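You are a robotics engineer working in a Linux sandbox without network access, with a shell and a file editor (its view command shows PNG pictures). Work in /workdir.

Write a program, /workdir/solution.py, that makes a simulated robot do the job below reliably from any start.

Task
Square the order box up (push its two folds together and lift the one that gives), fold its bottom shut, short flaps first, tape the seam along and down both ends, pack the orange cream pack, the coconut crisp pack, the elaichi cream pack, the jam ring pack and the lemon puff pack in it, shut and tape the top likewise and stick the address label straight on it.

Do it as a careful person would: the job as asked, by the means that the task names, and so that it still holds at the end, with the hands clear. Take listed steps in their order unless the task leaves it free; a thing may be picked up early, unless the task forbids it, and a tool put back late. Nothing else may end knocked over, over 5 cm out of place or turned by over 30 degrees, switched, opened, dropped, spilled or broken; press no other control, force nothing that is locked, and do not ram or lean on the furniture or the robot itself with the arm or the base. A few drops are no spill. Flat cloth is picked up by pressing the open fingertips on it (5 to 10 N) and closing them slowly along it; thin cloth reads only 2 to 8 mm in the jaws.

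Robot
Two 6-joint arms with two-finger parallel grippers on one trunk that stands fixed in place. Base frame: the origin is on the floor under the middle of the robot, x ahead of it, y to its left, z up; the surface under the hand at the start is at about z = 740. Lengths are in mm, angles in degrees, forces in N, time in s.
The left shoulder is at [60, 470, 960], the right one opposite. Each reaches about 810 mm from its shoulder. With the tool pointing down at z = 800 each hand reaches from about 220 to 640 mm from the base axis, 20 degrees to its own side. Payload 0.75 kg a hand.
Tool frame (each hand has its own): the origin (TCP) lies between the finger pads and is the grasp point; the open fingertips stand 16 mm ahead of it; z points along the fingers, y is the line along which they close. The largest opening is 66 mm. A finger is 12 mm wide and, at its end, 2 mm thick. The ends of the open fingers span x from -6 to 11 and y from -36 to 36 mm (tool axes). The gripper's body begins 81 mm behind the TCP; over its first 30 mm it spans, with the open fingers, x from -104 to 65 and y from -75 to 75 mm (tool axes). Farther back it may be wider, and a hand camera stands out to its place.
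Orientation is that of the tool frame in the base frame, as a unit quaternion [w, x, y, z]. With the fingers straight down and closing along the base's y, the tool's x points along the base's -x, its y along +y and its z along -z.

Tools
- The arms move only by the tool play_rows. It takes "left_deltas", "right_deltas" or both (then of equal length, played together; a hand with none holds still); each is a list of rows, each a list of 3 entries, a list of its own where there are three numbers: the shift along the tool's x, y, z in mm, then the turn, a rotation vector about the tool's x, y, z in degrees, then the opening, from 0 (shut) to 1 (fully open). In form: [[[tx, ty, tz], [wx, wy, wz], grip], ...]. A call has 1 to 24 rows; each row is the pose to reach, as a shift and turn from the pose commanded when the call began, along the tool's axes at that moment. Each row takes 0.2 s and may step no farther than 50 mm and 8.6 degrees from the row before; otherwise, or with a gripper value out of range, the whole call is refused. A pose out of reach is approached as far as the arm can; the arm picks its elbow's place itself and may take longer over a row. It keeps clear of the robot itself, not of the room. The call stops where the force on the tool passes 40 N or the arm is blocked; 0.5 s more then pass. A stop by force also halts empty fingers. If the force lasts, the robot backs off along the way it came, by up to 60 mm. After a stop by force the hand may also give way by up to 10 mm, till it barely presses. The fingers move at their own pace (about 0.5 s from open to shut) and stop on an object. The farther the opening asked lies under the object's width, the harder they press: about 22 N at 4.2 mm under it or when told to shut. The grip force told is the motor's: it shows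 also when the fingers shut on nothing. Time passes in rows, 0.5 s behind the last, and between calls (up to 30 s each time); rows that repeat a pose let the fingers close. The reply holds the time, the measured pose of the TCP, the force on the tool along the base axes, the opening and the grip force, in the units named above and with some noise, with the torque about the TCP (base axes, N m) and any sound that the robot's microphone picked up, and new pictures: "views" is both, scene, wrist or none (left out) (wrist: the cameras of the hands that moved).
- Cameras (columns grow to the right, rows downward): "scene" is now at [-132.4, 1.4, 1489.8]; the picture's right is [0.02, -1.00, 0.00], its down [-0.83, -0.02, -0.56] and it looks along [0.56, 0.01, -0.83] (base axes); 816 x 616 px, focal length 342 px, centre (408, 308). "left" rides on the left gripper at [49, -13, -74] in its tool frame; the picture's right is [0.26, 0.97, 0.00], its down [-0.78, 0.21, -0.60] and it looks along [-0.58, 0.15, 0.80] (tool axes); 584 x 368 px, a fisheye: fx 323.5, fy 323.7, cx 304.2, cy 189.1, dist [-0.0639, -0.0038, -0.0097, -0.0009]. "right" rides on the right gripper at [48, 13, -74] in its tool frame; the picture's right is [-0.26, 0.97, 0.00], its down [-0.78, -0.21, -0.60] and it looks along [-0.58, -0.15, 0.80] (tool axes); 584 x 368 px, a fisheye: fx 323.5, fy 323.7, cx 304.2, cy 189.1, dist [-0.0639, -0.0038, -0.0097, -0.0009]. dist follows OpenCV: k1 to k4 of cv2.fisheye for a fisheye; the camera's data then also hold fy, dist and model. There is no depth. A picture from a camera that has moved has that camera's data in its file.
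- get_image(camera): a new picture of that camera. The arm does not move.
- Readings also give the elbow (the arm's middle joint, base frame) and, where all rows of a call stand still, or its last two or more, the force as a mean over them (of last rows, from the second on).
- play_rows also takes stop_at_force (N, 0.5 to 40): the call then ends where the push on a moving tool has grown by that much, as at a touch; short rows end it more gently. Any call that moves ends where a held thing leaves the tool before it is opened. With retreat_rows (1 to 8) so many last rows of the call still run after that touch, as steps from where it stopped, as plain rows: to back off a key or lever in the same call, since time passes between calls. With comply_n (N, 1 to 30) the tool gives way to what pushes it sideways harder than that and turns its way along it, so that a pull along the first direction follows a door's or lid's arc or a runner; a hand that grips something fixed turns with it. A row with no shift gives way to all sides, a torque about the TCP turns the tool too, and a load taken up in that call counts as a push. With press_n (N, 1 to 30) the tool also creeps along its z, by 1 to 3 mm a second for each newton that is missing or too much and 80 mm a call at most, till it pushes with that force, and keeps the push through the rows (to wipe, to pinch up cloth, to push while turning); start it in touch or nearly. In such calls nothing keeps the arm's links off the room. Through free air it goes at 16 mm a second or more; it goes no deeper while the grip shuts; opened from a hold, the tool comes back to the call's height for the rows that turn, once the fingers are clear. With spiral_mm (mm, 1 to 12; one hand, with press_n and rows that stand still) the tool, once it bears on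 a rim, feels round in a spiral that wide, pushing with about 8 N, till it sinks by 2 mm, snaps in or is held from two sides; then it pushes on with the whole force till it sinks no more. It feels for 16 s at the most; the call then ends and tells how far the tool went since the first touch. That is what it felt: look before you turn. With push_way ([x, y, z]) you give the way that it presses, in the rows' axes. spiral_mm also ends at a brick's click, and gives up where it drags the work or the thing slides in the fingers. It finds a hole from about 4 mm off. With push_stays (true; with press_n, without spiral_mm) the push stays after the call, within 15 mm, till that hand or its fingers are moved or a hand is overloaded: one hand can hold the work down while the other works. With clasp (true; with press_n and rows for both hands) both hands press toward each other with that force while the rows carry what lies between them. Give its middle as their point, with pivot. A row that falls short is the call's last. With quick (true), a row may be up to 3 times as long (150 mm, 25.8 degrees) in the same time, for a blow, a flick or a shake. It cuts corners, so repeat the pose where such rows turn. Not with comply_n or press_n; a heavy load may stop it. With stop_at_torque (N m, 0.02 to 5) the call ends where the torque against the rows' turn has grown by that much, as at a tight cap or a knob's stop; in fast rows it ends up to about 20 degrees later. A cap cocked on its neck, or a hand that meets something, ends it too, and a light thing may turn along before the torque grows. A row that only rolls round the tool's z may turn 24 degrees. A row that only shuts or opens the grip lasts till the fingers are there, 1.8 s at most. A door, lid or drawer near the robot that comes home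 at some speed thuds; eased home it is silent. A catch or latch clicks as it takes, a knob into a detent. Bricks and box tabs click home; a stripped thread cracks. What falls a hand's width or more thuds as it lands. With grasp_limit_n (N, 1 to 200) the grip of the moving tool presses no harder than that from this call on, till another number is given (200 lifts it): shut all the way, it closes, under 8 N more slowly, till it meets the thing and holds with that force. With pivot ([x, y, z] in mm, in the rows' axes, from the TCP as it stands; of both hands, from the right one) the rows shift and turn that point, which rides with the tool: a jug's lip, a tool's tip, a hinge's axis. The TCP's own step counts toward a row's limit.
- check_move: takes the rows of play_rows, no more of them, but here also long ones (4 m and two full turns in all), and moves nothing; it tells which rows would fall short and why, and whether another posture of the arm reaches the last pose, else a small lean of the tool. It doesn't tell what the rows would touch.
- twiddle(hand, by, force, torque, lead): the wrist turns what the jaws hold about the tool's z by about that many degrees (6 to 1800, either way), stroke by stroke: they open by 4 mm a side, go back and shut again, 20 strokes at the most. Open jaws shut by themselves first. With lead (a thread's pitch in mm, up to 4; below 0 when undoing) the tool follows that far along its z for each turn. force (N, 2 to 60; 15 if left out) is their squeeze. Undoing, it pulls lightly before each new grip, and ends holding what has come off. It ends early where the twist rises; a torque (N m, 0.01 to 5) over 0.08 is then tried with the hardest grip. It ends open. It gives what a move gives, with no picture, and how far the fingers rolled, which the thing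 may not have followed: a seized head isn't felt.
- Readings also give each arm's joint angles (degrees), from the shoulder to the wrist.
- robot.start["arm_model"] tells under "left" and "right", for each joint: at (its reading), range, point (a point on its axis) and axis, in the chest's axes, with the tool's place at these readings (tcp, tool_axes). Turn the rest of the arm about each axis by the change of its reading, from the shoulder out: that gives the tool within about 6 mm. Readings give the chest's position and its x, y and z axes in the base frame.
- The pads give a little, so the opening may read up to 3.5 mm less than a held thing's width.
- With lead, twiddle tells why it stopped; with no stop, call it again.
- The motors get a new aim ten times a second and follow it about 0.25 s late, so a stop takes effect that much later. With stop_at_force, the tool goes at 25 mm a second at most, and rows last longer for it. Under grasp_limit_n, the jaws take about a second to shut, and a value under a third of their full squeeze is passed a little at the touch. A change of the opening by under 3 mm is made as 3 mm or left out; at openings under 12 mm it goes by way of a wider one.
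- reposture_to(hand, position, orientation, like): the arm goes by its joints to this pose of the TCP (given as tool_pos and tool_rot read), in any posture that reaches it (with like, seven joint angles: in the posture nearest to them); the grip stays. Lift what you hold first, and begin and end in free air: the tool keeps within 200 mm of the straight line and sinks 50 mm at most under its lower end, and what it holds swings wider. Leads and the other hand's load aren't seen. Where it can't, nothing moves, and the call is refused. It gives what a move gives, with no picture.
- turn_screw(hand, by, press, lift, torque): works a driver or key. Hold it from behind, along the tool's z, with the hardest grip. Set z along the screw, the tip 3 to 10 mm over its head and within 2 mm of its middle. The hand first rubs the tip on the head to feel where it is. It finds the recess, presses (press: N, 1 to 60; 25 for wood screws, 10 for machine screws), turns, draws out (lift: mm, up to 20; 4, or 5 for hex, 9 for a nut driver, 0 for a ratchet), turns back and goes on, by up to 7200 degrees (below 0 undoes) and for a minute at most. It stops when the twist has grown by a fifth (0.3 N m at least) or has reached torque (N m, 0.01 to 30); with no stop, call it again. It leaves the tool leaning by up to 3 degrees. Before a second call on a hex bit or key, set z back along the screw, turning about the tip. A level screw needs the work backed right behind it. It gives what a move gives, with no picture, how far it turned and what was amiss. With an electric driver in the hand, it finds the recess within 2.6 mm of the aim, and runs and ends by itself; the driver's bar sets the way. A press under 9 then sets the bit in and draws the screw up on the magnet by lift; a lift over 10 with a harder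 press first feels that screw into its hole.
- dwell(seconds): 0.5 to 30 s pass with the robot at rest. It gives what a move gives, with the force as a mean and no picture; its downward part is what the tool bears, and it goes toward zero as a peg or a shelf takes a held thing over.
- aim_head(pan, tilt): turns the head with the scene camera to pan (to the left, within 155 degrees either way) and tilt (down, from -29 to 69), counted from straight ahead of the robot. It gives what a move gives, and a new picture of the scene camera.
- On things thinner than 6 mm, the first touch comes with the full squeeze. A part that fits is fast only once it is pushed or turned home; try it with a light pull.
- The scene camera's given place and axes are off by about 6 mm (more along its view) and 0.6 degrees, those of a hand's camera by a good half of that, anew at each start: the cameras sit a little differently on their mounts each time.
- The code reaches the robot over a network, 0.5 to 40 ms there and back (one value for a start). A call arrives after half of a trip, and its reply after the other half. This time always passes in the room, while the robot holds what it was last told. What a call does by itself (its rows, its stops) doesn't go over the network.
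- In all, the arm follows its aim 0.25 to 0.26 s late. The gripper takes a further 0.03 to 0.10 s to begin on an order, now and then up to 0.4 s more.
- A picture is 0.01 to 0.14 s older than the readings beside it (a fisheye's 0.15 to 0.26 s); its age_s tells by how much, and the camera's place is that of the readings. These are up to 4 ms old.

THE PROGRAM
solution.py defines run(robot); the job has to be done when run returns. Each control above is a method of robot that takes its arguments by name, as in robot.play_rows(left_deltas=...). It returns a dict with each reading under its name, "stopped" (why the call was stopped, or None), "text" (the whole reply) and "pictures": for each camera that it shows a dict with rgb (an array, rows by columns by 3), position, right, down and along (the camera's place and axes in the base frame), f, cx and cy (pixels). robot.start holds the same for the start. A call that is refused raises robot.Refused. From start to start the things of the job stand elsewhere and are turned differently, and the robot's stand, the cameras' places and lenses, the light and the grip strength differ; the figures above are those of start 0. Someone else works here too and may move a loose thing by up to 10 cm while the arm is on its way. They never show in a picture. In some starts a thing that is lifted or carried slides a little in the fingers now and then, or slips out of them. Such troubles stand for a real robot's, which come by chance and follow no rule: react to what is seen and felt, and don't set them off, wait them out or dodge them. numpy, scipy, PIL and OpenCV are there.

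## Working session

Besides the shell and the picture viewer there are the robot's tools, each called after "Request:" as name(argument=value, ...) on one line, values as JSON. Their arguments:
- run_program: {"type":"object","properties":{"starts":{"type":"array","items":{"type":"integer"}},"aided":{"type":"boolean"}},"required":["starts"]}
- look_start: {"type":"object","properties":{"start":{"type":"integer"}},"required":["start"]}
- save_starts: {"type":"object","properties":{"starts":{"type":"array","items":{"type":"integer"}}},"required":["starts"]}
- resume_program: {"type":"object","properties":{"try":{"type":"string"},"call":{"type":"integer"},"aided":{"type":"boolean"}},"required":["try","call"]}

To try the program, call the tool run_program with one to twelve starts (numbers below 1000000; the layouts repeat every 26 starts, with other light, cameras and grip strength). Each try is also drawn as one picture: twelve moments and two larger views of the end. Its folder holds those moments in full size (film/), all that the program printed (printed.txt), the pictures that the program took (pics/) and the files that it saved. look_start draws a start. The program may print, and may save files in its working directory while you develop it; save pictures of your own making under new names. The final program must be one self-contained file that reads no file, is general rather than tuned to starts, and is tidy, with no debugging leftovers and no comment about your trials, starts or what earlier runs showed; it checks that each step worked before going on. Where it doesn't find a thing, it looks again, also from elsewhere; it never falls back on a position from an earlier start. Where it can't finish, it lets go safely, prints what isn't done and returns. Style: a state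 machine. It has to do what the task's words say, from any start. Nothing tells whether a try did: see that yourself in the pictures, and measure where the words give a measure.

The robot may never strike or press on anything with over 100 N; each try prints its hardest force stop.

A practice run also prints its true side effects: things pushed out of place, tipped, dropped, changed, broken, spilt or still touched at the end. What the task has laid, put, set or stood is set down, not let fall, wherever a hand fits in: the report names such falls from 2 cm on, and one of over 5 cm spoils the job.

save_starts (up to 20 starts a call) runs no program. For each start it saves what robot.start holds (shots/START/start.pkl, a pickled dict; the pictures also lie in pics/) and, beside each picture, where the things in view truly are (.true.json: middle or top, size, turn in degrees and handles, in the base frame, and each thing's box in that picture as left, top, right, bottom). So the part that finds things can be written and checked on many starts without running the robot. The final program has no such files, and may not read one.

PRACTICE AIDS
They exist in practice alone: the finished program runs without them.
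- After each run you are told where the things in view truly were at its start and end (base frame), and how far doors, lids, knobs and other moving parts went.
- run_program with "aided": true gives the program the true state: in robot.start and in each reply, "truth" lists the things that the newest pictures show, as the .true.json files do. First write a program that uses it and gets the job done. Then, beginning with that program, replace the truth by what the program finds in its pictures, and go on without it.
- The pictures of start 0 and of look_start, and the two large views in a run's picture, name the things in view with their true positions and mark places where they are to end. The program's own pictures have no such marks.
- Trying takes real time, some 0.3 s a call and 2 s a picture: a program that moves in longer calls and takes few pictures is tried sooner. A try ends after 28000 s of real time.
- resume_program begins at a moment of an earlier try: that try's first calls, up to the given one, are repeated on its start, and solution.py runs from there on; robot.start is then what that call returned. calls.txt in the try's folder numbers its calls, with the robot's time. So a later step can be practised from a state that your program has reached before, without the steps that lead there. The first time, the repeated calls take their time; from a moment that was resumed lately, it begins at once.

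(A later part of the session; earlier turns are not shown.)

```bash
cd /workdir && ls && wc -l src/*.py
```

```text
__pycache__
build.sh
c.sh
cams.py
dev.py
dry.py
dry2.py
drystub.py
ed.py
last
last.sh
lib.py
mk.sh
o.sh
pics
recal.py
runs
sfm.py
shots
show.sh
solution.py
src
start0
steps.py
tap.py
tap_old.py
tmp
tools_m.py
  162 src/a_geom.py
  232 src/b_arms.py
  138 src/c_calib.py
  146 src/d_paths.py
  185 src/e_box.py
  179 src/f_things.py
  148 src/g_poses.py
  661 src/h_job.py
 1851 total
```

```bash
cd /workdir && cat src/h_job.py
```

```text
# ------------------------------------------------------------------ the job

# Where the box is worked on (x, y, yaw), and where the gun waits meanwhile.
FLAT_SITE, ROLL_SITE, TAPE_SITE = (405, -45, 90), (388, -30, 90), (388, -102, 138)
PACK_SITE, LABEL_SITE = (383, 40, 90), (400, 60, 90)
GUN_PARK = Place(vec(585, -470, GUN_LEVEL), 25.0)
# For each pack: where along the box it goes down, where it is laid, and the level that it lies on.
PACK_SLOTS = ((-50, -50, 8), (12, -48, 8), (14, 14, 4), (-49, -49, 52), (12, 12, 48))
LABEL_OFF_SEAM = -48.0
TRIES = 4


class Job:
    """The state machine. Each state looks at how things are, does its step, checks it and names the next state."""

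    def __init__(self, robot):
        self.body = Body(robot)
        self.left, self.right = self.body.arms
        self.box = Box(440, 130, 90, LYING, shear=2)
        self.label = self.gun = self.gun_home = self.gun_hold = None
        self.packs = {}
        self.tries = Counter()
        self.to_do = ['square the box up', 'shut its bottom', 'tape its bottom', *(f'pack the {name}' for name in PACKS),
                      'shut its top', 'tape its top', 'stick the label on', 'put the tape gun back']

    def run(self, state=None):
        state = state or self.survey
        while state:
            self.attempt = self.tries[state.__name__, len(self.to_do)]
            self.tries[state.__name__, len(self.to_do)] += 1
            if self.attempt >= TRIES:
                return self.give_up()
            try:
                state = state()
            except Trouble as trouble:
                print(f'{state.__name__}: {trouble}')
                self.withdraw()
        print('The box is packed, taped and labelled.')

    def done(self, step):
        if step in self.to_do:
            self.to_do.remove(step)

    def withdraw(self):
        """Takes the hands up and away; one that holds the flaps down stays."""
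        for arm in self.body.arms:
            if arm.holds != 'flaps':
                with suppress(Trouble):
                    if arm.holds is None and arm.grip < 0.05:
                        self.body.grip(arm, 0.3)
                    p, R = arm.goal
                    if clearance(self.body, arm, arm.goal_q) < 30:
                        self.body.lift_off(arm, Z * 10 - R[:, 2] * 15, Z * max(40, 990 - p[2]) - R[:, 2] * 25)
                with suppress(Trouble):
                    travel(self.body, arm, REST[arm.name])

    def rest(self, *arms):
        for arm in arms or self.body.arms:
            travel(self.body, arm, REST[arm.name])

    def give_up(self):
        with suppress(Trouble):
            if self.left.holds == 'flaps':
                self.left.hold(None)
            self.withdraw()
            if self.right.holds == 'gun':
                self.put_gun(GUN_PARK)
            self.rest()
        print('Not done:', ', '.join(self.to_do))

    # ---- looking

    def seek(self, what, finder):
        """Finds a thing with the head's camera or, failing that, with the cameras of free hands."""
        found = finder(self.body.look())
        free = [arm for arm in self.body.arms if arm.holds is None and not arm.push.any()]
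        if found is None and free:
            self.rest(*free)
            found = finder(self.body.look())
        for arm in free:
            for q in SURVEY[arm.name][:4]:
                if found is None and clearance(self.body, arm, vec(*q)) > 30:
                    travel(self.body, arm, vec(*q))
                    found = finder(self.body.look(arm))
            self.rest(arm) if found is None else None
        if found is None:
            raise Trouble(f'{what} is not to be seen')
        return found

    def expect(self, box):
        self.box, self.body.blocks['box'] = box, box.block

    def see_box(self, *others):
        """Finds the box, in the shape that it should have or in one of these others."""
        def finder(view):
            self.edges = EdgeMap(view)
            box = max((self.edges.search(box, 136, 33) for box in (self.box, *others)), key=self.edges.rate)
            return box if self.edges.clarity(box) > 0.115 else None

        self.expect(self.seek('the box', finder))
        return self.box

    def see_flaps(self, *which):
        self.expect(self.edges.settle(self.edges.fit_flaps(self.box, self.box.end, which)))
        return [getattr(self.box, self.box.end)[i] for i in which]

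    def see_gun(self):
        self.gun = self.seek('the tape gun', find_gun)
        self.body.blocks['gun'] = Block(self.gun.p, (310, 125, 60), self.gun.axes)

    def see_pack(self, name):
        keep_off = [block for key, block in self.body.blocks.items() if key not in PACKS]
        self.packs[name] = pack = self.seek(f'the {name}', lambda view: find_pack(view, name, (210, -300), (800, 620), keep_off))
        self.body.blocks[name] = Block(pack.p, (140, 50, 50), pack.axes)
        return pack

    def approach(self, routes):
        """Brings hands to the starts of their routes and makes sure that the box is still where it was."""
        for arm, route in routes.items():
            if route[0][2] is not None and abs(route[0][2] - arm.grip) > 0.01:
                self.body.grip(arm, route[0][2], wait=1)
            reach(self.body, arm, route)
        edges = EdgeMap(self.body.look())
        found = edges.search(self.box, 112, 18)
        if not found.is_at((self.box.x, self.box.y, self.box.yaw), 7, 3) and edges.rate(found) > edges.rate(self.box) + 25:
            self.expect(found)
            raise Trouble('the box has been moved')

    def approach_both(self, *pairs):
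        self.approach(dict(zip(self.body.arms, zip(*pairs))))

    # ---- moving the box

    def place_box(self, site, mm, degrees):
        """Brings the box to a site, by its upright flaps or by pressing on its upper face."""
        for _ in range(4):
            if self.box.is_at(site, mm, degrees):
                return
            upright_flaps = self.box.roll != LYING and max(getattr(self.box, self.box.end)) < 45
            (self.carry_box if upright_flaps else self.slide_box)(self.box, site)
            self.expect(self.box.at(site))
            self.see_box()
        if not self.box.is_at(site, 2 * mm, 2 * degrees):
            raise Trouble('the box does not go to its site')

    def carry_box(self, box, site):
        body, there = self.body, box.at(site)
        way = [on_flap_tops(box.at(site, part), 0, 12) for part in np.linspace(0, 1, 8)]
        self.approach_both(on_flap_tops(box, 0.6, 50), on_flap_tops(box, 0.6), *way)
        body.both(on_flap_tops(box, 0.6, 15), on_flap_tops(box, 0.6), step=15)
        body.both(on_flap_tops(box, 0), wait=4)
        if min(arm.opening for arm in body.arms) < 0.5:
            raise Trouble('a hand has missed its flap')
        packed = len(PACKS) - len(self.packs)
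        self.left.hold(None, 1 + 0.5 * packed)
        self.right.hold(None, 1 + 0.7 * packed)
        try:
            body.both(*way, step=15, spin=4)
            body.both(on_flap_tops(there, 0), step=6)
        finally:
            for arm in body.arms:
                arm.hold(None)
        body.both(on_flap_tops(there, 0), wait=1)
        body.both(on_flap_tops(there, 0.6), wait=3)
        body.both(on_flap_tops(there, 0.6, 15), on_flap_tops(there, 0.6, 55))

    def slide_box(self, box, site):
        there = box.at(site)
        way = [on_lid(box.at(site, part), 8) for part in np.linspace(0, 1, 8)]
        self.approach_both(on_lid(box, gap=40), *way)
        self.body.both(on_lid(box), way[0], step=10, wait=1)
        drags = [3 * unit(end[0] - start[0] + 1e-3) for start, end in zip(way[0], way[-1])]
        self.body.both(*[[(p, R, grip, push + drag) for (p, R, grip, push), drag in zip(pair, drags)] for pair in way],
                       on_lid(there, 8), on_lid(there), on_lid(there, gap=60), step=12, spin=3)

    def roll_box(self, roll, site):
        """Clasps the box by its ends, turns it about its length and sets it down at a site."""
        body, box = self.body, self.box
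        there = replace(box.at(site), roll=roll)
        start, end = (each.centre + each.axes[:, 2] * 14 * (box.bottom == SHUT) for each in (box, there))
        first = 180 if box.roll == LYING else 0
        last, over = first + roll - box.roll, np.append((start + end)[:2] / 2, 930)
        dips = [15 * cosd(angle) ** 2 for angle in (first, last)]

        def hands(x, y, z, *more):
            return on_ends(vec(x, y, z), *more)

        keys = [(*start, box.yaw, first, dips[0], 10), (*start[:2], 925, box.yaw, first, 3, 10),
                (*over, (box.yaw + there.yaw) / 2, (first + last) / 2, 0, 10), (*end[:2], 920, there.yaw, last, 0, 10),
                (*(end + Z * 30), there.yaw, last, dips[1] * 0.7, 10), (*(end - Z * 3), there.yaw, last, dips[1] * 0.8, 10)]
        beside, after = hands(*keys[0][:6], 0, 30), hands(*keys[-1][:6], 0, 25)
        way = sweep(hands, keys, 8)
        self.approach_both([raised(pose, Z * 60) for pose in beside], beside, *way)
        body.both(beside)
        body.both(hands(*keys[0][:6], 0, 3), hands(*keys[0]), step=10, wait=2)
        body.both(*way, step=15)
        self.expect(there)
        body.both(hands(*keys[-1][:6]), after, step=10)
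        body.both([raised(pose, Z * 100 - pose[1][:, 2] * 15) for pose in after])

    # ---- the gun

    def take_gun(self):
        body, arm = self.body, self.right
        if arm.holds == 'gun' and arm.opening > 12:
            return
        arm.hold(None)
        self.see_gun()
        body.grip(arm, 0.75, wait=1)
        p, R = on_handle(self.gun)
        q = max(postures(arm.shoulder, p, R), key=joint_room, default=None)
        travel(body, arm, arm.solve(p + Z * 90, R, q))
        seen, share = fit_place(body.look(arm), GUN_SHAPE, self.gun)
        if share < 0.3 or np.linalg.norm(seen.p - self.gun.p) > 15:
            raise Trouble('the tape gun has been moved')
        self.gun_home = self.gun_home or self.gun
        body.glide(arm, q, 3)
        body.grip(arm, 0, wait=4)
        if not 15 < arm.opening < 28:
            body.grip(arm, 0.75)
            raise Trouble('the handle of the tape gun is not in the jaws')
        del body.blocks['gun']
        self.hold_gun(*gun_in_hand(GUN_SLANT + 2))
        body.glide(arm, arm.solve(p + Z * 60, R), 2)
        if arm.opening < 12:
            raise Trouble('the tape gun has slipped out')

    def hold_gun(self, middle, axes):
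        self.gun_hold = middle, axes
        corners = np.vstack([lattice((-153, -100, -40), (-30, -5), (-20, 20)), lattice((-20, 34, 90), (-48, 8, 62), (-29, 29)),
                             lattice((125, 153), (-62, -22), (-29, 29))])
        self.right.hold('gun', 4.5, middle + axes @ (25 * X), middle + axes @ ROLLER, middle + corners @ axes.T, -axes[:, 2])

    def see_gun_in_hand(self):
        """Measures how the gun sits in the jaws."""
        view, (p, R) = self.body.look(), self.right.pose

        def pose(values):
            middle, axes = gun_in_hand(GUN_SLANT + 2 + values[0], *values[1:])
            return p + R @ middle, R @ axes

        values, share = Silhouette(view, GUN_SHAPE, *pose(FREE)).fit(pose, vec(4, 4, 2))
        if share < 0.3 or self.right.opening < 12:
            raise Trouble('the tape gun is not in the hand')
        self.hold_gun(*gun_in_hand(GUN_SLANT + 2 + values[0], *values[1:]))

    def put_gun(self, place):
        body, arm = self.body, self.right
        middle, axes = self.gun_hold
        R = place.axes @ axes.T
        p = place.p - R @ middle
        q = max(postures(arm.shoulder, p + Z * 20, R), key=joint_room, default=None)
        travel(body, arm, arm.solve(p + Z * 110, R, q))
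        body.glide(arm, q, 3)
        body.glide(arm, arm.solve(p - Z * 2, R), 2)
        arm.hold(None)
        body.grip(arm, 0.75)
        self.gun, body.blocks['gun'] = place, Block(place.p, (310, 125, 60), place.axes)
        body.glide(arm, arm.solve(p + Z * 90, R), 3)

    def roller(self, spot, height, slope, wall=0.0, down=0.0):
        """The pose that puts the gun's roller over the seam, pushing on an end wall or downwards."""
        along, arm = self.box.level_axes[0], self.right
        for angle in slope - np.arange(0, 20, 2):
            ahead, aside = lean(along, angle), -along * cosd(angle) + Z * sind(angle)
            R = np.column_stack([ahead, aside, np.cross(ahead, aside)]) @ self.gun_hold[1].T
            pose = touch(self.box.lid + along * spot + Z * (height + 2), R, arm.contact, 0, along * wall - Z * down)
            if np.linalg.norm(pose[0] - HAND * R[:, 2] - arm.shoulder) < 590:
                break
        return pose

    def roll_tape(self, *keys):
        """Rolls the gun through these roller poses; returns how often the tape was heard to come off."""
        self.body.heard = ''
        for key in keys:
            self.body.go(self.right, self.roller(*key), step=8, wait=1)
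        return self.body.heard.count('rip')

    # ---- states

    def survey(self):
        body = self.body
        body.call('aim_head', pan=0, tilt=52)
        for arm in body.arms:
            body.swing(arm, REST[arm.name])
        views = [body.look()]
        for arm in body.arms:
            for q in SURVEY[arm.name]:
                body.swing(arm, vec(*q))
                views.append(body.look(arm))
            body.swing(arm, REST[arm.name])
        for name, arm in (('scene', None), ('left', self.left), ('right', self.right)):
            body.gains[name] = white_balance([view for view in views if view.arm is arm])
        calibrate(body, views, self.seek('the label', find_label).p)
        self.label = self.seek('the label', find_label)
        body.blocks['feeder'] = Block(self.label.p + vec(14, 0, -37), (145, 110, 76))
        body.blocks['leaflet'] = Block(self.label.p + vec(160, 330, 45), (180, 480, 240))
        self.see_box()
        self.see_gun()
        for name in PACKS:
            self.see_pack(name)
        return self.park_gun

    def park_gun(self):
        self.take_gun()
        self.put_gun(GUN_PARK)
        self.rest(self.right)
        self.see_gun()
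        if np.linalg.norm(self.gun.p - GUN_PARK.p) > 60:
            raise Trouble('the tape gun is still in the way')
        return self.square_up

    def see_shear(self):
        box = self.see_box(*(replace(self.box, shear=shear) for shear in (2, 20, 40, 60, 75, 90, 105)))
        for reach_degrees in (12, 4):
            box = self.edges.settle(self.edges.fit_shear(box, np.clip(box.shear + np.linspace(-1, 1, 9) * reach_degrees, 2, 135)))
        self.expect(box)
        return box

    def open_box(self, box):
        """Pushes the folds together and lifts the right one; the right hand is left holding the box open."""
        body, along = self.body, box.level_axes[0]
        force = 21 + 2 * self.attempt
        keys = [(2, force, 12, 0), (5, force, 12, 0), (10, force, 12, 0), (20, 15, 12, 0), (30, 10, 12, 0), (40, 6, 12, 0),
< truncated lines 327-340 >
...right, on_corner(box, 100, 15))
        body.call('dwell', seconds=5)
        body.lift_off(self.left, along * 20 + Z * 20, along * 120 + Z * 150)
        self.expect(replace(box, shear=100))
        if self.see_shear().shear < 75:
            raise Trouble('the box has not stayed open')

    def square_up(self):
        body = self.body
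        if self.see_shear().shear < 15:
            self.place_box(FLAT_SITE, 20, 4)
        if self.box.shear < 75:
            self.open_box(self.box)
        box = self.box
        keys = [(box.shear, 6), (105, 6), (115, 5), (135, 4)]
        way = sweep(partial(on_back, box), keys)
        self.approach({self.left: [on_back(box, box.shear, gap=50), *way]})
        body.go(self.left, on_back(box, box.shear, gap=15), on_back(box, box.shear), on_back(box, *keys[0]), step=8)
        if self.right.push.any():
            body.lift_off(self.right, -box.level_axes[0] * 15 + Z * 10, -box.level_axes[0] * 100 + Z * 100)
        body.go(self.left, *way, step=10)
        body.call('dwell', seconds=15 + 5 * self.attempt)
        body.go(self.left, *sweep(partial(on_back, box), [(135, 4), (105, 5), (90, 5)], 8), step=10)
        body.go(self.left, on_back(box, 90), on_back(box, 90, gap=20), step=5, wait=5)
        body.go(self.left, on_back(box, 90, gap=80))
        self.expect(replace(box, shear=90))
        self.rest()
        if self.see_shear().shear < 82:
            raise Trouble(f'the box has sprung back to {self.box.shear:.0f} degrees')
        self.done('square the box up')
        return self.stand_bottom_up

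    def stand_bottom_up(self):
        if self.see_box(replace(self.box, roll=BOTTOM_UP)).roll == LYING:
            self.roll_box(BOTTOM_UP, ROLL_SITE)
            self.rest()
            if self.see_box(replace(self.box, roll=LYING)).roll == LYING:
                raise Trouble('the box has not turned')
        self.expect(replace(self.box, shear=90))
        return self.present_box

    def present_box(self):
        self.see_box()
        self.place_box(TAPE_SITE, 10, 3)
        return self.shut_flaps

    def shut_flaps(self):
        body, box = self.body, self.see_box()
        self.see_flaps(0, 2, 1, 3)
        if box.end == 'bottom':
            self.fold_bottom_flaps(self.box)
        else:
            self.fold_top_flaps(self.box)
        box = self.box
        body.call('dwell', seconds=10)
        body.go(self.left, on_long_flap(box, -1, 90, 15))
        self.left.hold('flaps')
        along, across = box.level_axes
        body.lift_off(self.right, Z * 30 + (across - along) * 10, Z * 70 + (across - along) * 40)
        self.expect(replace(box, **{box.end: SHUT}))
        self.rest(self.right)
        box = self.see_box()
        ajar = self.edges.fit_flaps(box, box.end, (0, 2), range(30, 96, 3))
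        if self.edges.rate(ajar) > self.edges.rate(box) + 8 and min(getattr(ajar, box.end)) < 82:
            self.left.hold(None)
            self.expect(ajar)
            raise Trouble('the long flaps have not gone down')
        self.done(f'shut its {box.end}')
        return self.tape_seam

    def fold_bottom_flaps(self, box):
        """Bends both short flaps well past shut, so that they stay, and folds the long ones over them."""
        body = self.body

        def short(*values):
            return [on_short_flap(box, side, *values) for side in (1, -1)]

        def long(*values):
            return [on_long_flap(box, side, *values) for side in (-1, 1)]

        if min(box.bottom[1::2]) < 80:
            way = sweep(short, [(0, 0, 90, 25), *SHORT_FOLD, *OVERBEND])
            self.approach_both(short(0, 0, 90, 25), *way)
            body.both(*way, step=10)
            body.call('dwell', seconds=20)
            body.both(*[short(*key) for key in SHORT_RETURN], step=15)
            self.expect(replace(box, bottom=(0, 88, 0, 88)))
            self.rest()
            self.see_box()
            if min(self.see_flaps(1, 3)) < 78:
                raise Trouble('a short flap has sprung back')
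            box = self.box
        way = sweep(long, LONG_FOLD)
        self.approach_both([raised(pose, Z * 40) for pose in long(0, 0, 17)], long(0, 0, 17), *way)
        body.both(long(0, 0, 17))
        body.both(long(0, 0), *way, step=10)

    def fold_top_flaps(self, box):
        """The packs are under the right short flap, so the right hand keeps it down till a long flap is over it."""
        body, left, right = self.body, self.left, self.right
        along = box.level_axes[0]
        folding = [(0, 0, 90, 25), *SHORT_FOLD]
        way = sweep(lambda *values: (on_short_flap(box, 1, *values), pinning_short_flap(box, *values)), folding)
        bend = sweep(partial(on_short_flap, box, 1), [SHORT_FOLD[-1], *OVERBEND])
        self.approach({left: [on_short_flap(box, 1, *folding[0]), *(pair[0] for pair in way), *bend],
                       right: [pinning_short_flap(box, *folding[0]), *(pair[1] for pair in way)]})
        body.both(*way, step=10)
        body.go(left, *bend, step=10)
        body.go(right, pinning_short_flap(box, 90, 6, 25), pinning_short_flap(box, 94, 16, 25), step=7)
        body.call('dwell', seconds=12)
        body.go(left, *[on_short_flap(box, 1, *key) for key in SHORT_RETURN], step=15)
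        self.expect(replace(box, top=(0, 88, 0, 90)))
        for arm, side in ((left, -1), (right, 1)):
            if arm is right:
                body.lift_off(right, Z * 25, Z * 110 - along * 50)

            def long(angle, force, gap=0):
                return on_long_flap(box, side, angle, force, gap, start=0)

            way = sweep(long, LONG_FOLD)
            body.grip(arm, way[0][2], wait=1)
            reach(body, arm, [raised(long(0, 0, 17), Z * 40), long(0, 0, 17), *way])
            body.go(arm, long(0, 0, 17))
            body.go(arm, long(0, 0), *way[:10], step=10)
        body.both(*sweep(lambda *values: [on_long_flap(box, side, *values, start=0) for side in (-1, 1)], LONG_FOLD[2:]),
                  step=10)

    def hold_seam(self):
        """Puts the left hand astride the seam, unless it is there."""
        pose = on_long_flap(self.box, -1, 90, 15)
        if self.left.holds == 'flaps' and self.left.grip > 0.5:
            return
        if self.left.holds == 'flaps':
            self.body.lift_off(self.left, Z * 25)
            self.body.go(self.left, raised(pose, Z * 25))
        else:
            self.approach({self.left: [raised(pose, Z * 60), pose]})
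        self.body.go(self.left, raised(pose, FREE), pose, step=10)
        self.left.hold('flaps')

    def tape_seam(self):
        body, right = self.body, self.right
        self.see_box()
        self.hold_seam()
        self.take_gun()
        box, force = self.see_box(), 8 + self.attempt
        travel(body, right, right.solve(*self.roller(-165, 60, -15)[:2], vec(0, 0, 90, 0, 180, 0)))
        self.see_gun_in_hand()
        for more in (0, 2, 4):
            self.roll_tape((-168, 34, -15), (-168, -48, -15), (-146, -48, -15, 3))
            rips = self.roll_tape(*[(-124, height, -15, force + more) for height in (-48, -25, 6)])
            self.roll_tape((-150, 6, -15), (-150, 34, -10))
            if rips:
                break
        self.roll_tape((-111, 34, -10), (-111, 14, -10))
        rips = self.roll_tape(*[(spot, 12, -10, 0, force) for spot in (-111, -80, -45)], (-45, 12, -10), (-45, 36, -10))
        if not rips:
            raise Trouble('the tape has not caught')
        body.lift_off(self.left, Z * 20)
        body.go(self.left, beside_seam(box, gap=25))
        body.go(self.left, beside_seam(box), beside_seam(box, 18), step=10)
        body.glide(right, postures(right.shoulder, *self.roller(-45, 40, 24)[:2])[1], 5)
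        self.roll_tape((-50, 12, 24), *[(spot, 12, slope, 0, force) for spot, slope in ((-50, 24), (30, 26), (90, 38), (128, 48))],
                       (132, 16, 52), (165, 16, 62), (160, -8, 70), (146, -8, 70, -force), (146, -45, 70, -force),
                       (175, -50, 60), (200, -35, 52), (208, 0, 48), (208, 60, 45))
        return self.check_tape

    def check_tape(self):
        if self.left.holds == 'flaps':
            self.left.hold(None)
            self.body.lift_off(self.left, Z * 50)
        self.rest(self.left)
        if self.right.holds == 'gun':
            self.put_gun(GUN_PARK)
        self.rest()
        box = self.see_box()
        along, across = box.level_axes
        top = self.edges.view
        end = peek(self.body, self.right, box.lid - 134 * along - 20 * Z, along - Z * 0.9, 220)
        self.rest()
        parts = [taped(top, box.lid + np.outer(range(-120, 125, 5), along), across)]
        parts += [taped(view, box.lid + side * 134 * along - np.outer(range(10, 32, 3), Z), across)
                  for view, side in ((top, 1), (end, -1))]
        if parts[0].mean() < 0.92 or min(parts[1].mean(), parts[2].mean()) < 0.7:
            print('The tape does not cover the seam and both ends.')
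            return self.tape_seam
        self.done(f'tape its {box.end}')
        return self.stand_upright if box.end == 'bottom' else self.take_label

    def stand_upright(self):
        if self.see_box(replace(self.box, roll=UPRIGHT)).roll != UPRIGHT:
            self.place_box(ROLL_SITE, 25, 6)
            self.roll_box(UPRIGHT, PACK_SITE)
            self.rest()
            if self.see_box(replace(self.box, roll=BOTTOM_UP)).roll != UPRIGHT:
                raise Trouble('the box has not turned')
        return self.pack

    def pack(self):
        body, arm = self.body, self.left
        name = next(iter(self.packs))
        down, spot, level = PACK_SLOTS[list(PACKS).index(name)]
        if arm.holds != 'pack' or arm.opening < 40:
            arm.hold(None)
            self.see_box()
            self.place_box(PACK_SITE, 25, 6)
            self.rest(self.right)
            self.take_pack(name)
        box = self.see_box()
        along, across = box.level_axes

        def inside(where, height, grip=None):
            return on_pack(vec(box.x, box.y, TABLE + height) + along * where - across * 10, across, grip)

        height = level + 33
        way = [inside(down, 255), inside(down, height + 50), inside(down, height + 4), inside(spot, height + 4), inside(spot, height)]
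        self.approach({arm: way})
        body.go(arm, way[1])
        body.go(arm, *way[2:], step=10)
        if arm.opening < 40:
            raise Trouble(f'the {name} has slipped out')
        arm.hold(None)
        body.grip(arm, 0.8)
        body.go(arm, inside(spot, height + 50), step=15)
        body.go(arm, inside(spot / 2, 255))
        del self.packs[name]
        self.done(f'pack the {name}')
        return self.pack if self.packs else self.present_box

    def take_pack(self, name):
        body, arm = self.body, self.left
        pack = self.see_pack(name)
        way = pack.axes[:, 0] * np.sign(pack.axes[:, 0] @ vec(-0.5, 1, 0))
        body.grip(arm, 0.87, wait=1)
        reach(body, arm, [on_pack(pack.p + Z * 120 + way * 60, way), on_pack(pack.p, way), on_pack(pack.p + Z * 230, way)])
        seen = find_pack(body.look(arm), name, pack.p - 100, pack.p + 100)
        if seen is None or np.linalg.norm(seen.p - pack.p) > 25:
            raise Trouble(f'the {name} has been moved')
        way = seen.axes[:, 0] * np.sign(seen.axes[:, 0] @ way)
        grasp = seen.p + Z * 13 + way * ((pack.p - seen.p) @ way)
        body.go(arm, on_pack(grasp + Z * 45, way))
        body.go(arm, on_pack(grasp, way), step=12)
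        body.grip(arm, 0.6)
        if not 42 < arm.opening < 52:
            body.grip(arm, 0.87)
            raise Trouble(f'the {name} is not in the jaws')
        del body.blocks[name]
        p, R = arm.goal
        arm.hold('pack', 1.2, PACK_GRASP, PACK_GRASP, (seen.p - p + PACK_SHAPE @ seen.axes.T) @ R, -R[2])
        body.go(arm, on_pack(grasp + Z * 30, way), step=10)
        body.go(arm, on_pack(grasp + Z * 215, way))

    def take_label(self):
        body, arm = self.body, self.right
        self.see_box()
        self.place_box(LABEL_SITE, 25, 8)
        self.rest()
        label = self.seek('the label', find_label)
        way = label.axes[:, 0]
        edge = label.p - way * 44
        route = [on_label(edge + Z * up - way * back, way, 22, 0.35) for back, up in ((40, 25), (25, 0), (0, 0), (50, 56), (70, 160))]
        body.grip(arm, 0.35, wait=1)
        reach(body, arm, route)
        body.go(arm, route[1], step=10)
        body.go(arm, route[2], step=6)
        body.grip(arm, 0, wait=4)
        arm.hold('label', corners=lattice((-38, 38), (0, -35), (20, 115)))
        body.go(arm, route[3][:2], step=5)
        body.go(arm, route[4][:2])
        return self.stick_label

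    def stick_label(self):
        body, left, right = self.body, self.left, self.right
        box = self.see_box()
        along, across = box.level_axes
        middle = box.lid + across * LABEL_OFF_SEAM

        def edge(spot, height, grip=None):
            return on_label(middle + along * spot + Z * height, along, 30, grip)

        def finger(spot, aside, force=0.0, gap=0.0):
            return touch(middle + along * spot + across * aside + Z * gap, frame(lean(along, 28), across), HEEL, 0.3, -Z * force)

        arc = [edge(57 - np.sqrt(102 ** 2 - height ** 2), height) for height in (65, 55, 45, 30, 15, 6)]
        self.approach({right: [edge(-28, 110), *arc, edge(-85, 60)], left: [finger(60, 0, gap=110), finger(35, 0), finger(-52, 0)]})
        body.go(right, edge(-28, 80), step=10)
        body.go(right, *arc, step=5, wait=1)
        body.go(left, finger(45, 0, gap=20))
        body.go(left, finger(45, 0), finger(45, 0, 6), finger(0, 0, 6), step=8)
        body.go(right, edge(-45, 8, 0.2), wait=3)
        right.hold(None)
        body.go(right, edge(-75, 8), step=4)
        body.go(right, edge(-100, 60))
        self.rest(right)
        for aside in (0, 22, -22):
            body.go(left, finger(0, aside, gap=8), finger(0, aside), *[finger(spot, aside, 6) for spot in (0, -52, 52)],
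                    finger(52, aside), finger(52, aside, gap=8), step=10)
        body.lift_off(left, Z * 60)
        self.rest()
        self.done('stick the label on')
        return self.return_gun

    def return_gun(self):
        self.take_gun()
        self.put_gun(self.gun_home)
        self.rest()
        self.see_gun()
        if np.linalg.norm(self.gun.p - self.gun_home.p) > 25 or abs(wrap(self.gun.yaw - self.gun_home.yaw)) > 12:
            raise Trouble('the tape gun is not back in its place')
        self.done('put the tape gun back')
        return None


# Angle, force, and distance from the crease and from the flap, along the way of a folding hand.
SHORT_FOLD = [(0, 0, 66, 15), (0, 0, 66, 0), (45, 3.5, 62, 0), (90, 4, 58, 0)]
OVERBEND = [(115, 4.5, 58, 0), (142, 5, 58, 0)]
SHORT_RETURN = [(115, 2), (90, 0), (70, 0), (45, 0, 80), (15, 0, 115)]
LONG_FOLD = [(0, 0), (20, 4.5), (48, 5.5), (70, 6), (85, 7), (90, 7)]


def run(robot):
    Job(robot).run()
```

```bash
cd /workdir && sed -n 320,345p src/h_job.py; cat src/f_things.py
```

```text
        return box

    def open_box(self, box):
        """Pushes the folds together and lifts the right one; the right hand is left holding the box open."""
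        body, along = self.body, box.level_axes[0]
        force = 21 + 2 * self.attempt
        keys = [(2, force, 12, 0), (5, force, 12, 0), (10, force, 12, 0), (20, 15, 12, 0), (30, 10, 12, 0), (40, 6, 12, 0),
                (55, 4, 15, 0), (70, 4, 30, 0), (80, 4, 40, -5), (90, 4, 46, -10), (100, 3, 46, -12)]
        keys = [key for key in keys if key[0] > box.shear - 12]
        way = sweep(partial(on_folds, box), keys)
        beside, touching = (on_folds(box, keys[0][0], 0, *keys[0][2:], gap) for gap in (14, 0))
        self.approach_both([raised(pose, Z * 60) for pose in beside], beside, *way)
        body.both([raised(pose, Z * 10) for pose in beside], step=15)
        body.both((beside[0][:3] + (-2 * Z,), beside[1]), (touching[0][:3] + (-2 * Z,), touching[1]), step=5)
        for count, key in enumerate(keys):
            body.both(*way[5 * count - 5:5 * count] or [on_folds(box, *key)], step=12, wait=2 * (key[0] < 15))
            slack = (self.left.lag - self.right.lag) @ along
            if slack > 20 or self.right.felt @ along < key[1] - 10:
                body.both(*[[raised(pose, FREE) for pose in pair] for pair in way[:5 * count][::-2]], beside, step=12)
                raise Trouble('the fold does not give')
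        body.go(self.right, on_corner(box, 100, 15))
        body.call('dwell', seconds=5)
        body.lift_off(self.left, along * 20 + Z * 20, along * 120 + Z * 150)
        self.expect(replace(box, shear=100))
        if self.see_shear().shear < 75:
            raise Trouble('the box has not stayed open')


# --------------------------------------------------- seeing the other things

WOOD = vec(150, 119, 85)
# Hue from and to, saturation from and to, and brightness from and to, once the wood looks like WOOD.
COLOURS = {'red': (-20, 9, 0.5, 1, 35, 999), 'tape': (18, 40, 0.58, 1, 45, 999), 'orange': (4, 34, 0.68, 1, 70, 999),
           'yellow': (43, 85, 0.5, 1, 45, 999), 'green': (95, 140, 0.35, 1, 60, 999), 'tray': (140, 175, 0.3, 1, 25, 130),
           'white': (-180, 180, 0, 0.22, 135, 999), 'robot': (-180, 180, 0, 0.35, 0, 85)}
PACKS = {'orange cream pack': 'orange', 'coconut crisp pack': 'white', 'elaichi cream pack': 'green',
         'jam ring pack': 'red', 'lemon puff pack': 'yellow'}


def circle(radius, count=16):
    angles = np.arange(count) * 360 / count
    return radius * np.column_stack([cosd(angles), sind(angles), 0 * angles])


def cylinder(centre, radius, low, high):
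    return np.vstack([circle(radius) + (*centre, z) for z in (low, high)])


# Shapes are lists of a colour and the corners of a convex part. The gun's x runs from its handle to its roll.
PACK_SHAPE = np.vstack([cylinder((0, 0), 23, -52, 52)[:, ::-1], lattice((-67, 67), (-23, 23), [0])])
LABEL_SHAPE = [('white', lattice((-57, 57), (-38, 38), [0]))]
ROLL, ROLLER = vec(34, 7.5, 0), vec(141.5, -50.5, 0)
GUN_SHAPE = [('tape', cylinder(ROLL[:2], 55, -22, 26)), ('red', cylinder(ROLL[:2], 37, 26, 27)),
             ('red', lattice((-153, -33), (-28, -7), (-16, 20)))]
GUN_LEVEL, PACK_LEVEL = TABLE + 28, TABLE + 24


@dataclass(frozen=True)
class Place:
    p: np.ndarray
    yaw: float

    @property
    def axes(self):
        return turn(Z * self.yaw)


def white_balance(views):
    """The gains that give the table's wood its usual colour in one camera's pictures."""
    spots, logs = lattice(range(280, 900, 8), range(-550, 600, 8), [TABLE]), []
    for view in views:
        pixels = np.rint(view.pixel(spots)).astype(int)
        ahead = (spots - view.p) @ view.R[:, 2] > 0.6 * np.linalg.norm(spots - view.p, axis=1)
        columns, rows = pixels[ahead & (pixels >= 0).all(1) & (pixels < view.rgb.shape[1::-1]).all(1)].T
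        logs.append(np.log(view.rgb[rows, columns] + 1.0))
    red, green, blue = np.vstack(logs).T
    wood = (red - blue > 0.25) & (np.abs(red - green - 0.27) < 0.23) & (np.abs(red - 4.65) < 0.85)
    if wood.sum() < 200:
        raise Trouble('a camera does not show the table')
    return WOOD / np.exp(np.median(red[wood]) - vec(0, np.median((red - green)[wood]), np.median((red - blue)[wood])))


def coloured(view, colour):
    """1 where a picture has this colour and 0 elsewhere."""
    hsv = cv2.cvtColor(cv2.GaussianBlur((view.rgb * view.gains).astype(np.float32), (0, 0), 0.6), cv2.COLOR_RGB2HSV)
    hsv[..., 0] = wrap(hsv[..., 0])
    limits = np.reshape(COLOURS[colour], (3, 2))
    return ((hsv >= limits[:, 0]) & (hsv <= limits[:, 1])).all(2).astype(np.float32)


def sample(view, image, points):
    """A picture's values at a grid of points of the room."""
    pixels = view.pixel(points).astype(np.float32)
    return cv2.remap(image, pixels[..., 0], pixels[..., 1], cv2.INTER_LINEAR)


def level_grid(low, high, z, pitch):
    xs, ys = np.meshgrid(np.arange(low[0], high[0], pitch), np.arange(low[1], high[1], pitch), indexing='ij')
    return np.dstack([xs, ys, np.full(xs.shape, float(z))])


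def best_bar(grid, mask, length, width, yaws=range(0, 180, 6)):
    """Where on a level grid a bar of this size holds most of a mask, with little of it round about."""
    pitch = grid[1, 0, 0] - grid[0, 0, 0]
    offsets = level_grid(*np.outer((-1, 1), (1, 1)) * (pitch * (int(length * 0.75 / pitch) + 5)) + [[0], [1]], 0, pitch)
    found = []
    for yaw in yaws:
        over = (np.abs(offsets @ turn(Z * yaw))[..., :2] - (length / 2, width / 2)).max(2)
        inside, ring = over < 0, (over > 3) & (over < 18)
        response = cv2.filter2D(mask, -1, inside / inside.sum() - ring / ring.sum(), borderType=cv2.BORDER_CONSTANT)
        found.append((response.max(), yaw, response.argmax()))
    share, yaw, index = max(found)
    return Place(grid.reshape(-1, 3)[index], yaw), share


class Silhouette:
    """Rates how well a coloured shape covers its colours in a picture; the robot may hide parts of it."""

    def __init__(self, view, shape, p, R, miss=1.0):
        self.view, self.shape = view, shape
        pixels = view.pixel(p + np.vstack([points for _, points in shape]) @ R.T)
        size = np.linalg.norm(p - view.p) / view.focal[0]
        self.corner, self.zoom = pixels.min(0) - 45 / size, size * 1.2
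        self.size = np.clip((np.ptp(pixels, axis=0) + 90 / size) * self.zoom, 8, 600).astype(int)
        self.crop = np.column_stack([np.eye(2), -self.corner]) * self.zoom
        seen = 1 - coloured(view, 'robot')
        gains = [coloured(view, colour) * (1 + miss) - miss * seen for colour, _ in shape]
        self.gains = [cv2.warpAffine(gain, self.crop, self.size.tolist()) for gain in gains]

    def cover(self, p, R):
        """The summed agreement and the area of the shape at this pose."""
        parts = np.zeros(self.size[::-1], np.uint8)
        for i, (_, points) in enumerate(self.shape):
            pixels = (self.view.pixel(p + points @ R.T) - self.corner) * self.zoom
            cv2.fillConvexPoly(parts, cv2.convexHull(np.rint(pixels * 16).astype(np.int32)), i + 1, cv2.LINE_8, 4)
        return sum(gain[parts == i + 1].sum() for i, gain in enumerate(self.gains)), max(1, np.count_nonzero(parts))

    def fit(self, pose, steps):
        """The parameters of pose() that fit best, sought from zero on, and the share of the shape that agrees."""
        best, scale = np.zeros(len(steps)), 1.0
        score, area = self.cover(*pose(best))
        moves = np.array([move for move in np.ndindex((3,) * len(steps)) if 0 < np.count_nonzero(np.subtract(move, 1)) < 3])
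        for _ in range(60):
            tries = best + (moves - 1) * steps * scale
            covers = [self.cover(*pose(values)) for values in tries]
            pick = max(range(len(tries)), key=lambda i: covers[i][0])
            if covers[pick][0] > score:
                best, (score, area) = tries[pick], covers[pick]
            elif scale < 0.1:
                break
            else:
                scale /= 2
        return best, score / area


def fit_place(view, shape, place, miss=1.0):
    """Refines where a level thing lies; also gives the share of it that has the right colours."""
    found, share = Silhouette(view, shape, place.p, place.axes, miss).fit(
        lambda v: (place.p + place.axes @ (v[0], v[1], 0), turn(Z * (place.yaw + v[2]))), vec(6, 6, 4))
    return Place(place.p + place.axes @ (found[0], found[1], 0), place.yaw + found[2]), share


def find_label(view, low=(520, -330), high=(850, 0)):
    """The label on its feeder, or None."""
    grid = level_grid(low, high, LABEL_LEVEL, 2.0)
    place, share = best_bar(grid, sample(view, coloured(view, 'white'), grid), 114, 76, range(-45, 45, 5))
    return fit_place(view, LABEL_SHAPE, place, 0.3)[0] if share > 0.4 else None


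def find_gun(view, low=(200, -720), high=(900, 300)):
    """The tape gun lying on the table with its roll up, or None."""
    grid = level_grid(low, high, GUN_LEVEL + 26, 3.0)
    radius = np.linalg.norm(level_grid((-57, -57), (58, 58), 0, 3.0), axis=2)
    core, rim = (cv2.filter2D(sample(view, coloured(view, colour), grid), -1, spot / spot.sum())
                 for colour, spot in (('red', radius < 35), ('tape', np.abs(radius - 47) < 8)))
    if (core * rim).max() < 0.15:
        return None
    roll, red = grid.reshape(-1, 3)[(core * rim).argmax()] - Z * 26, coloured(view, 'red')
    handles = [roll + (lattice(range(-150, -35, 5), (-24, -17, -10), [0]) - ROLL) @ turn(Z * yaw).T
               for yaw in range(-180, 180, 3)]
    yaw = 3 * cv2.blur(sample(view, red, np.array(handles)).mean(1), (1, 5)).argmax() - 180
    place, share = fit_place(view, GUN_SHAPE, Place(roll - turn(Z * yaw) @ ROLL, yaw))
    return place if share > 0.3 else None


def find_pack(view, name, low, high, keep_off=()):
    """A pack lying on the tray or the table outside the given blocks, or None."""
    grid = level_grid(low, high, PACK_LEVEL, 3.0)
    mask = sample(view, coloured(view, PACKS[name]), grid)
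    for block in keep_off:
        mask[block.distance(grid) < 20] = 0
    place, share = best_bar(grid, mask, 135, 52)
    return fit_place(view, [(PACKS[name], PACK_SHAPE)], place, 0.1)[0] if share > 0.2 else None


def taped(view, spots, across):
    """For each spot of a seam, whether it is seen to be bare on either side; hidden spots count as taped."""
    bright, warm, _ = chroma(view)
    grid = spots[:, None] + np.outer((-48, -42, 42, 48, -9, -6, 6, 9), across)
    bright, warm, hidden = (sample(view, image, grid) for image in (bright, warm, coloured(view, 'robot')))
    card = hidden[:, :4] < 0.1
    if not card.any():
        return np.ones(len(spots), bool)
    tape = (warm - np.median(warm[:, :4][card]) > 0.25) | (bright - np.median(bright[:, :4][card]) > 0.3)
    return (tape | (cv2.dilate(hidden, np.ones((3, 3))) > 0.1))[:, 4:].reshape(-1, 2, 2).any(2).all(1)
```

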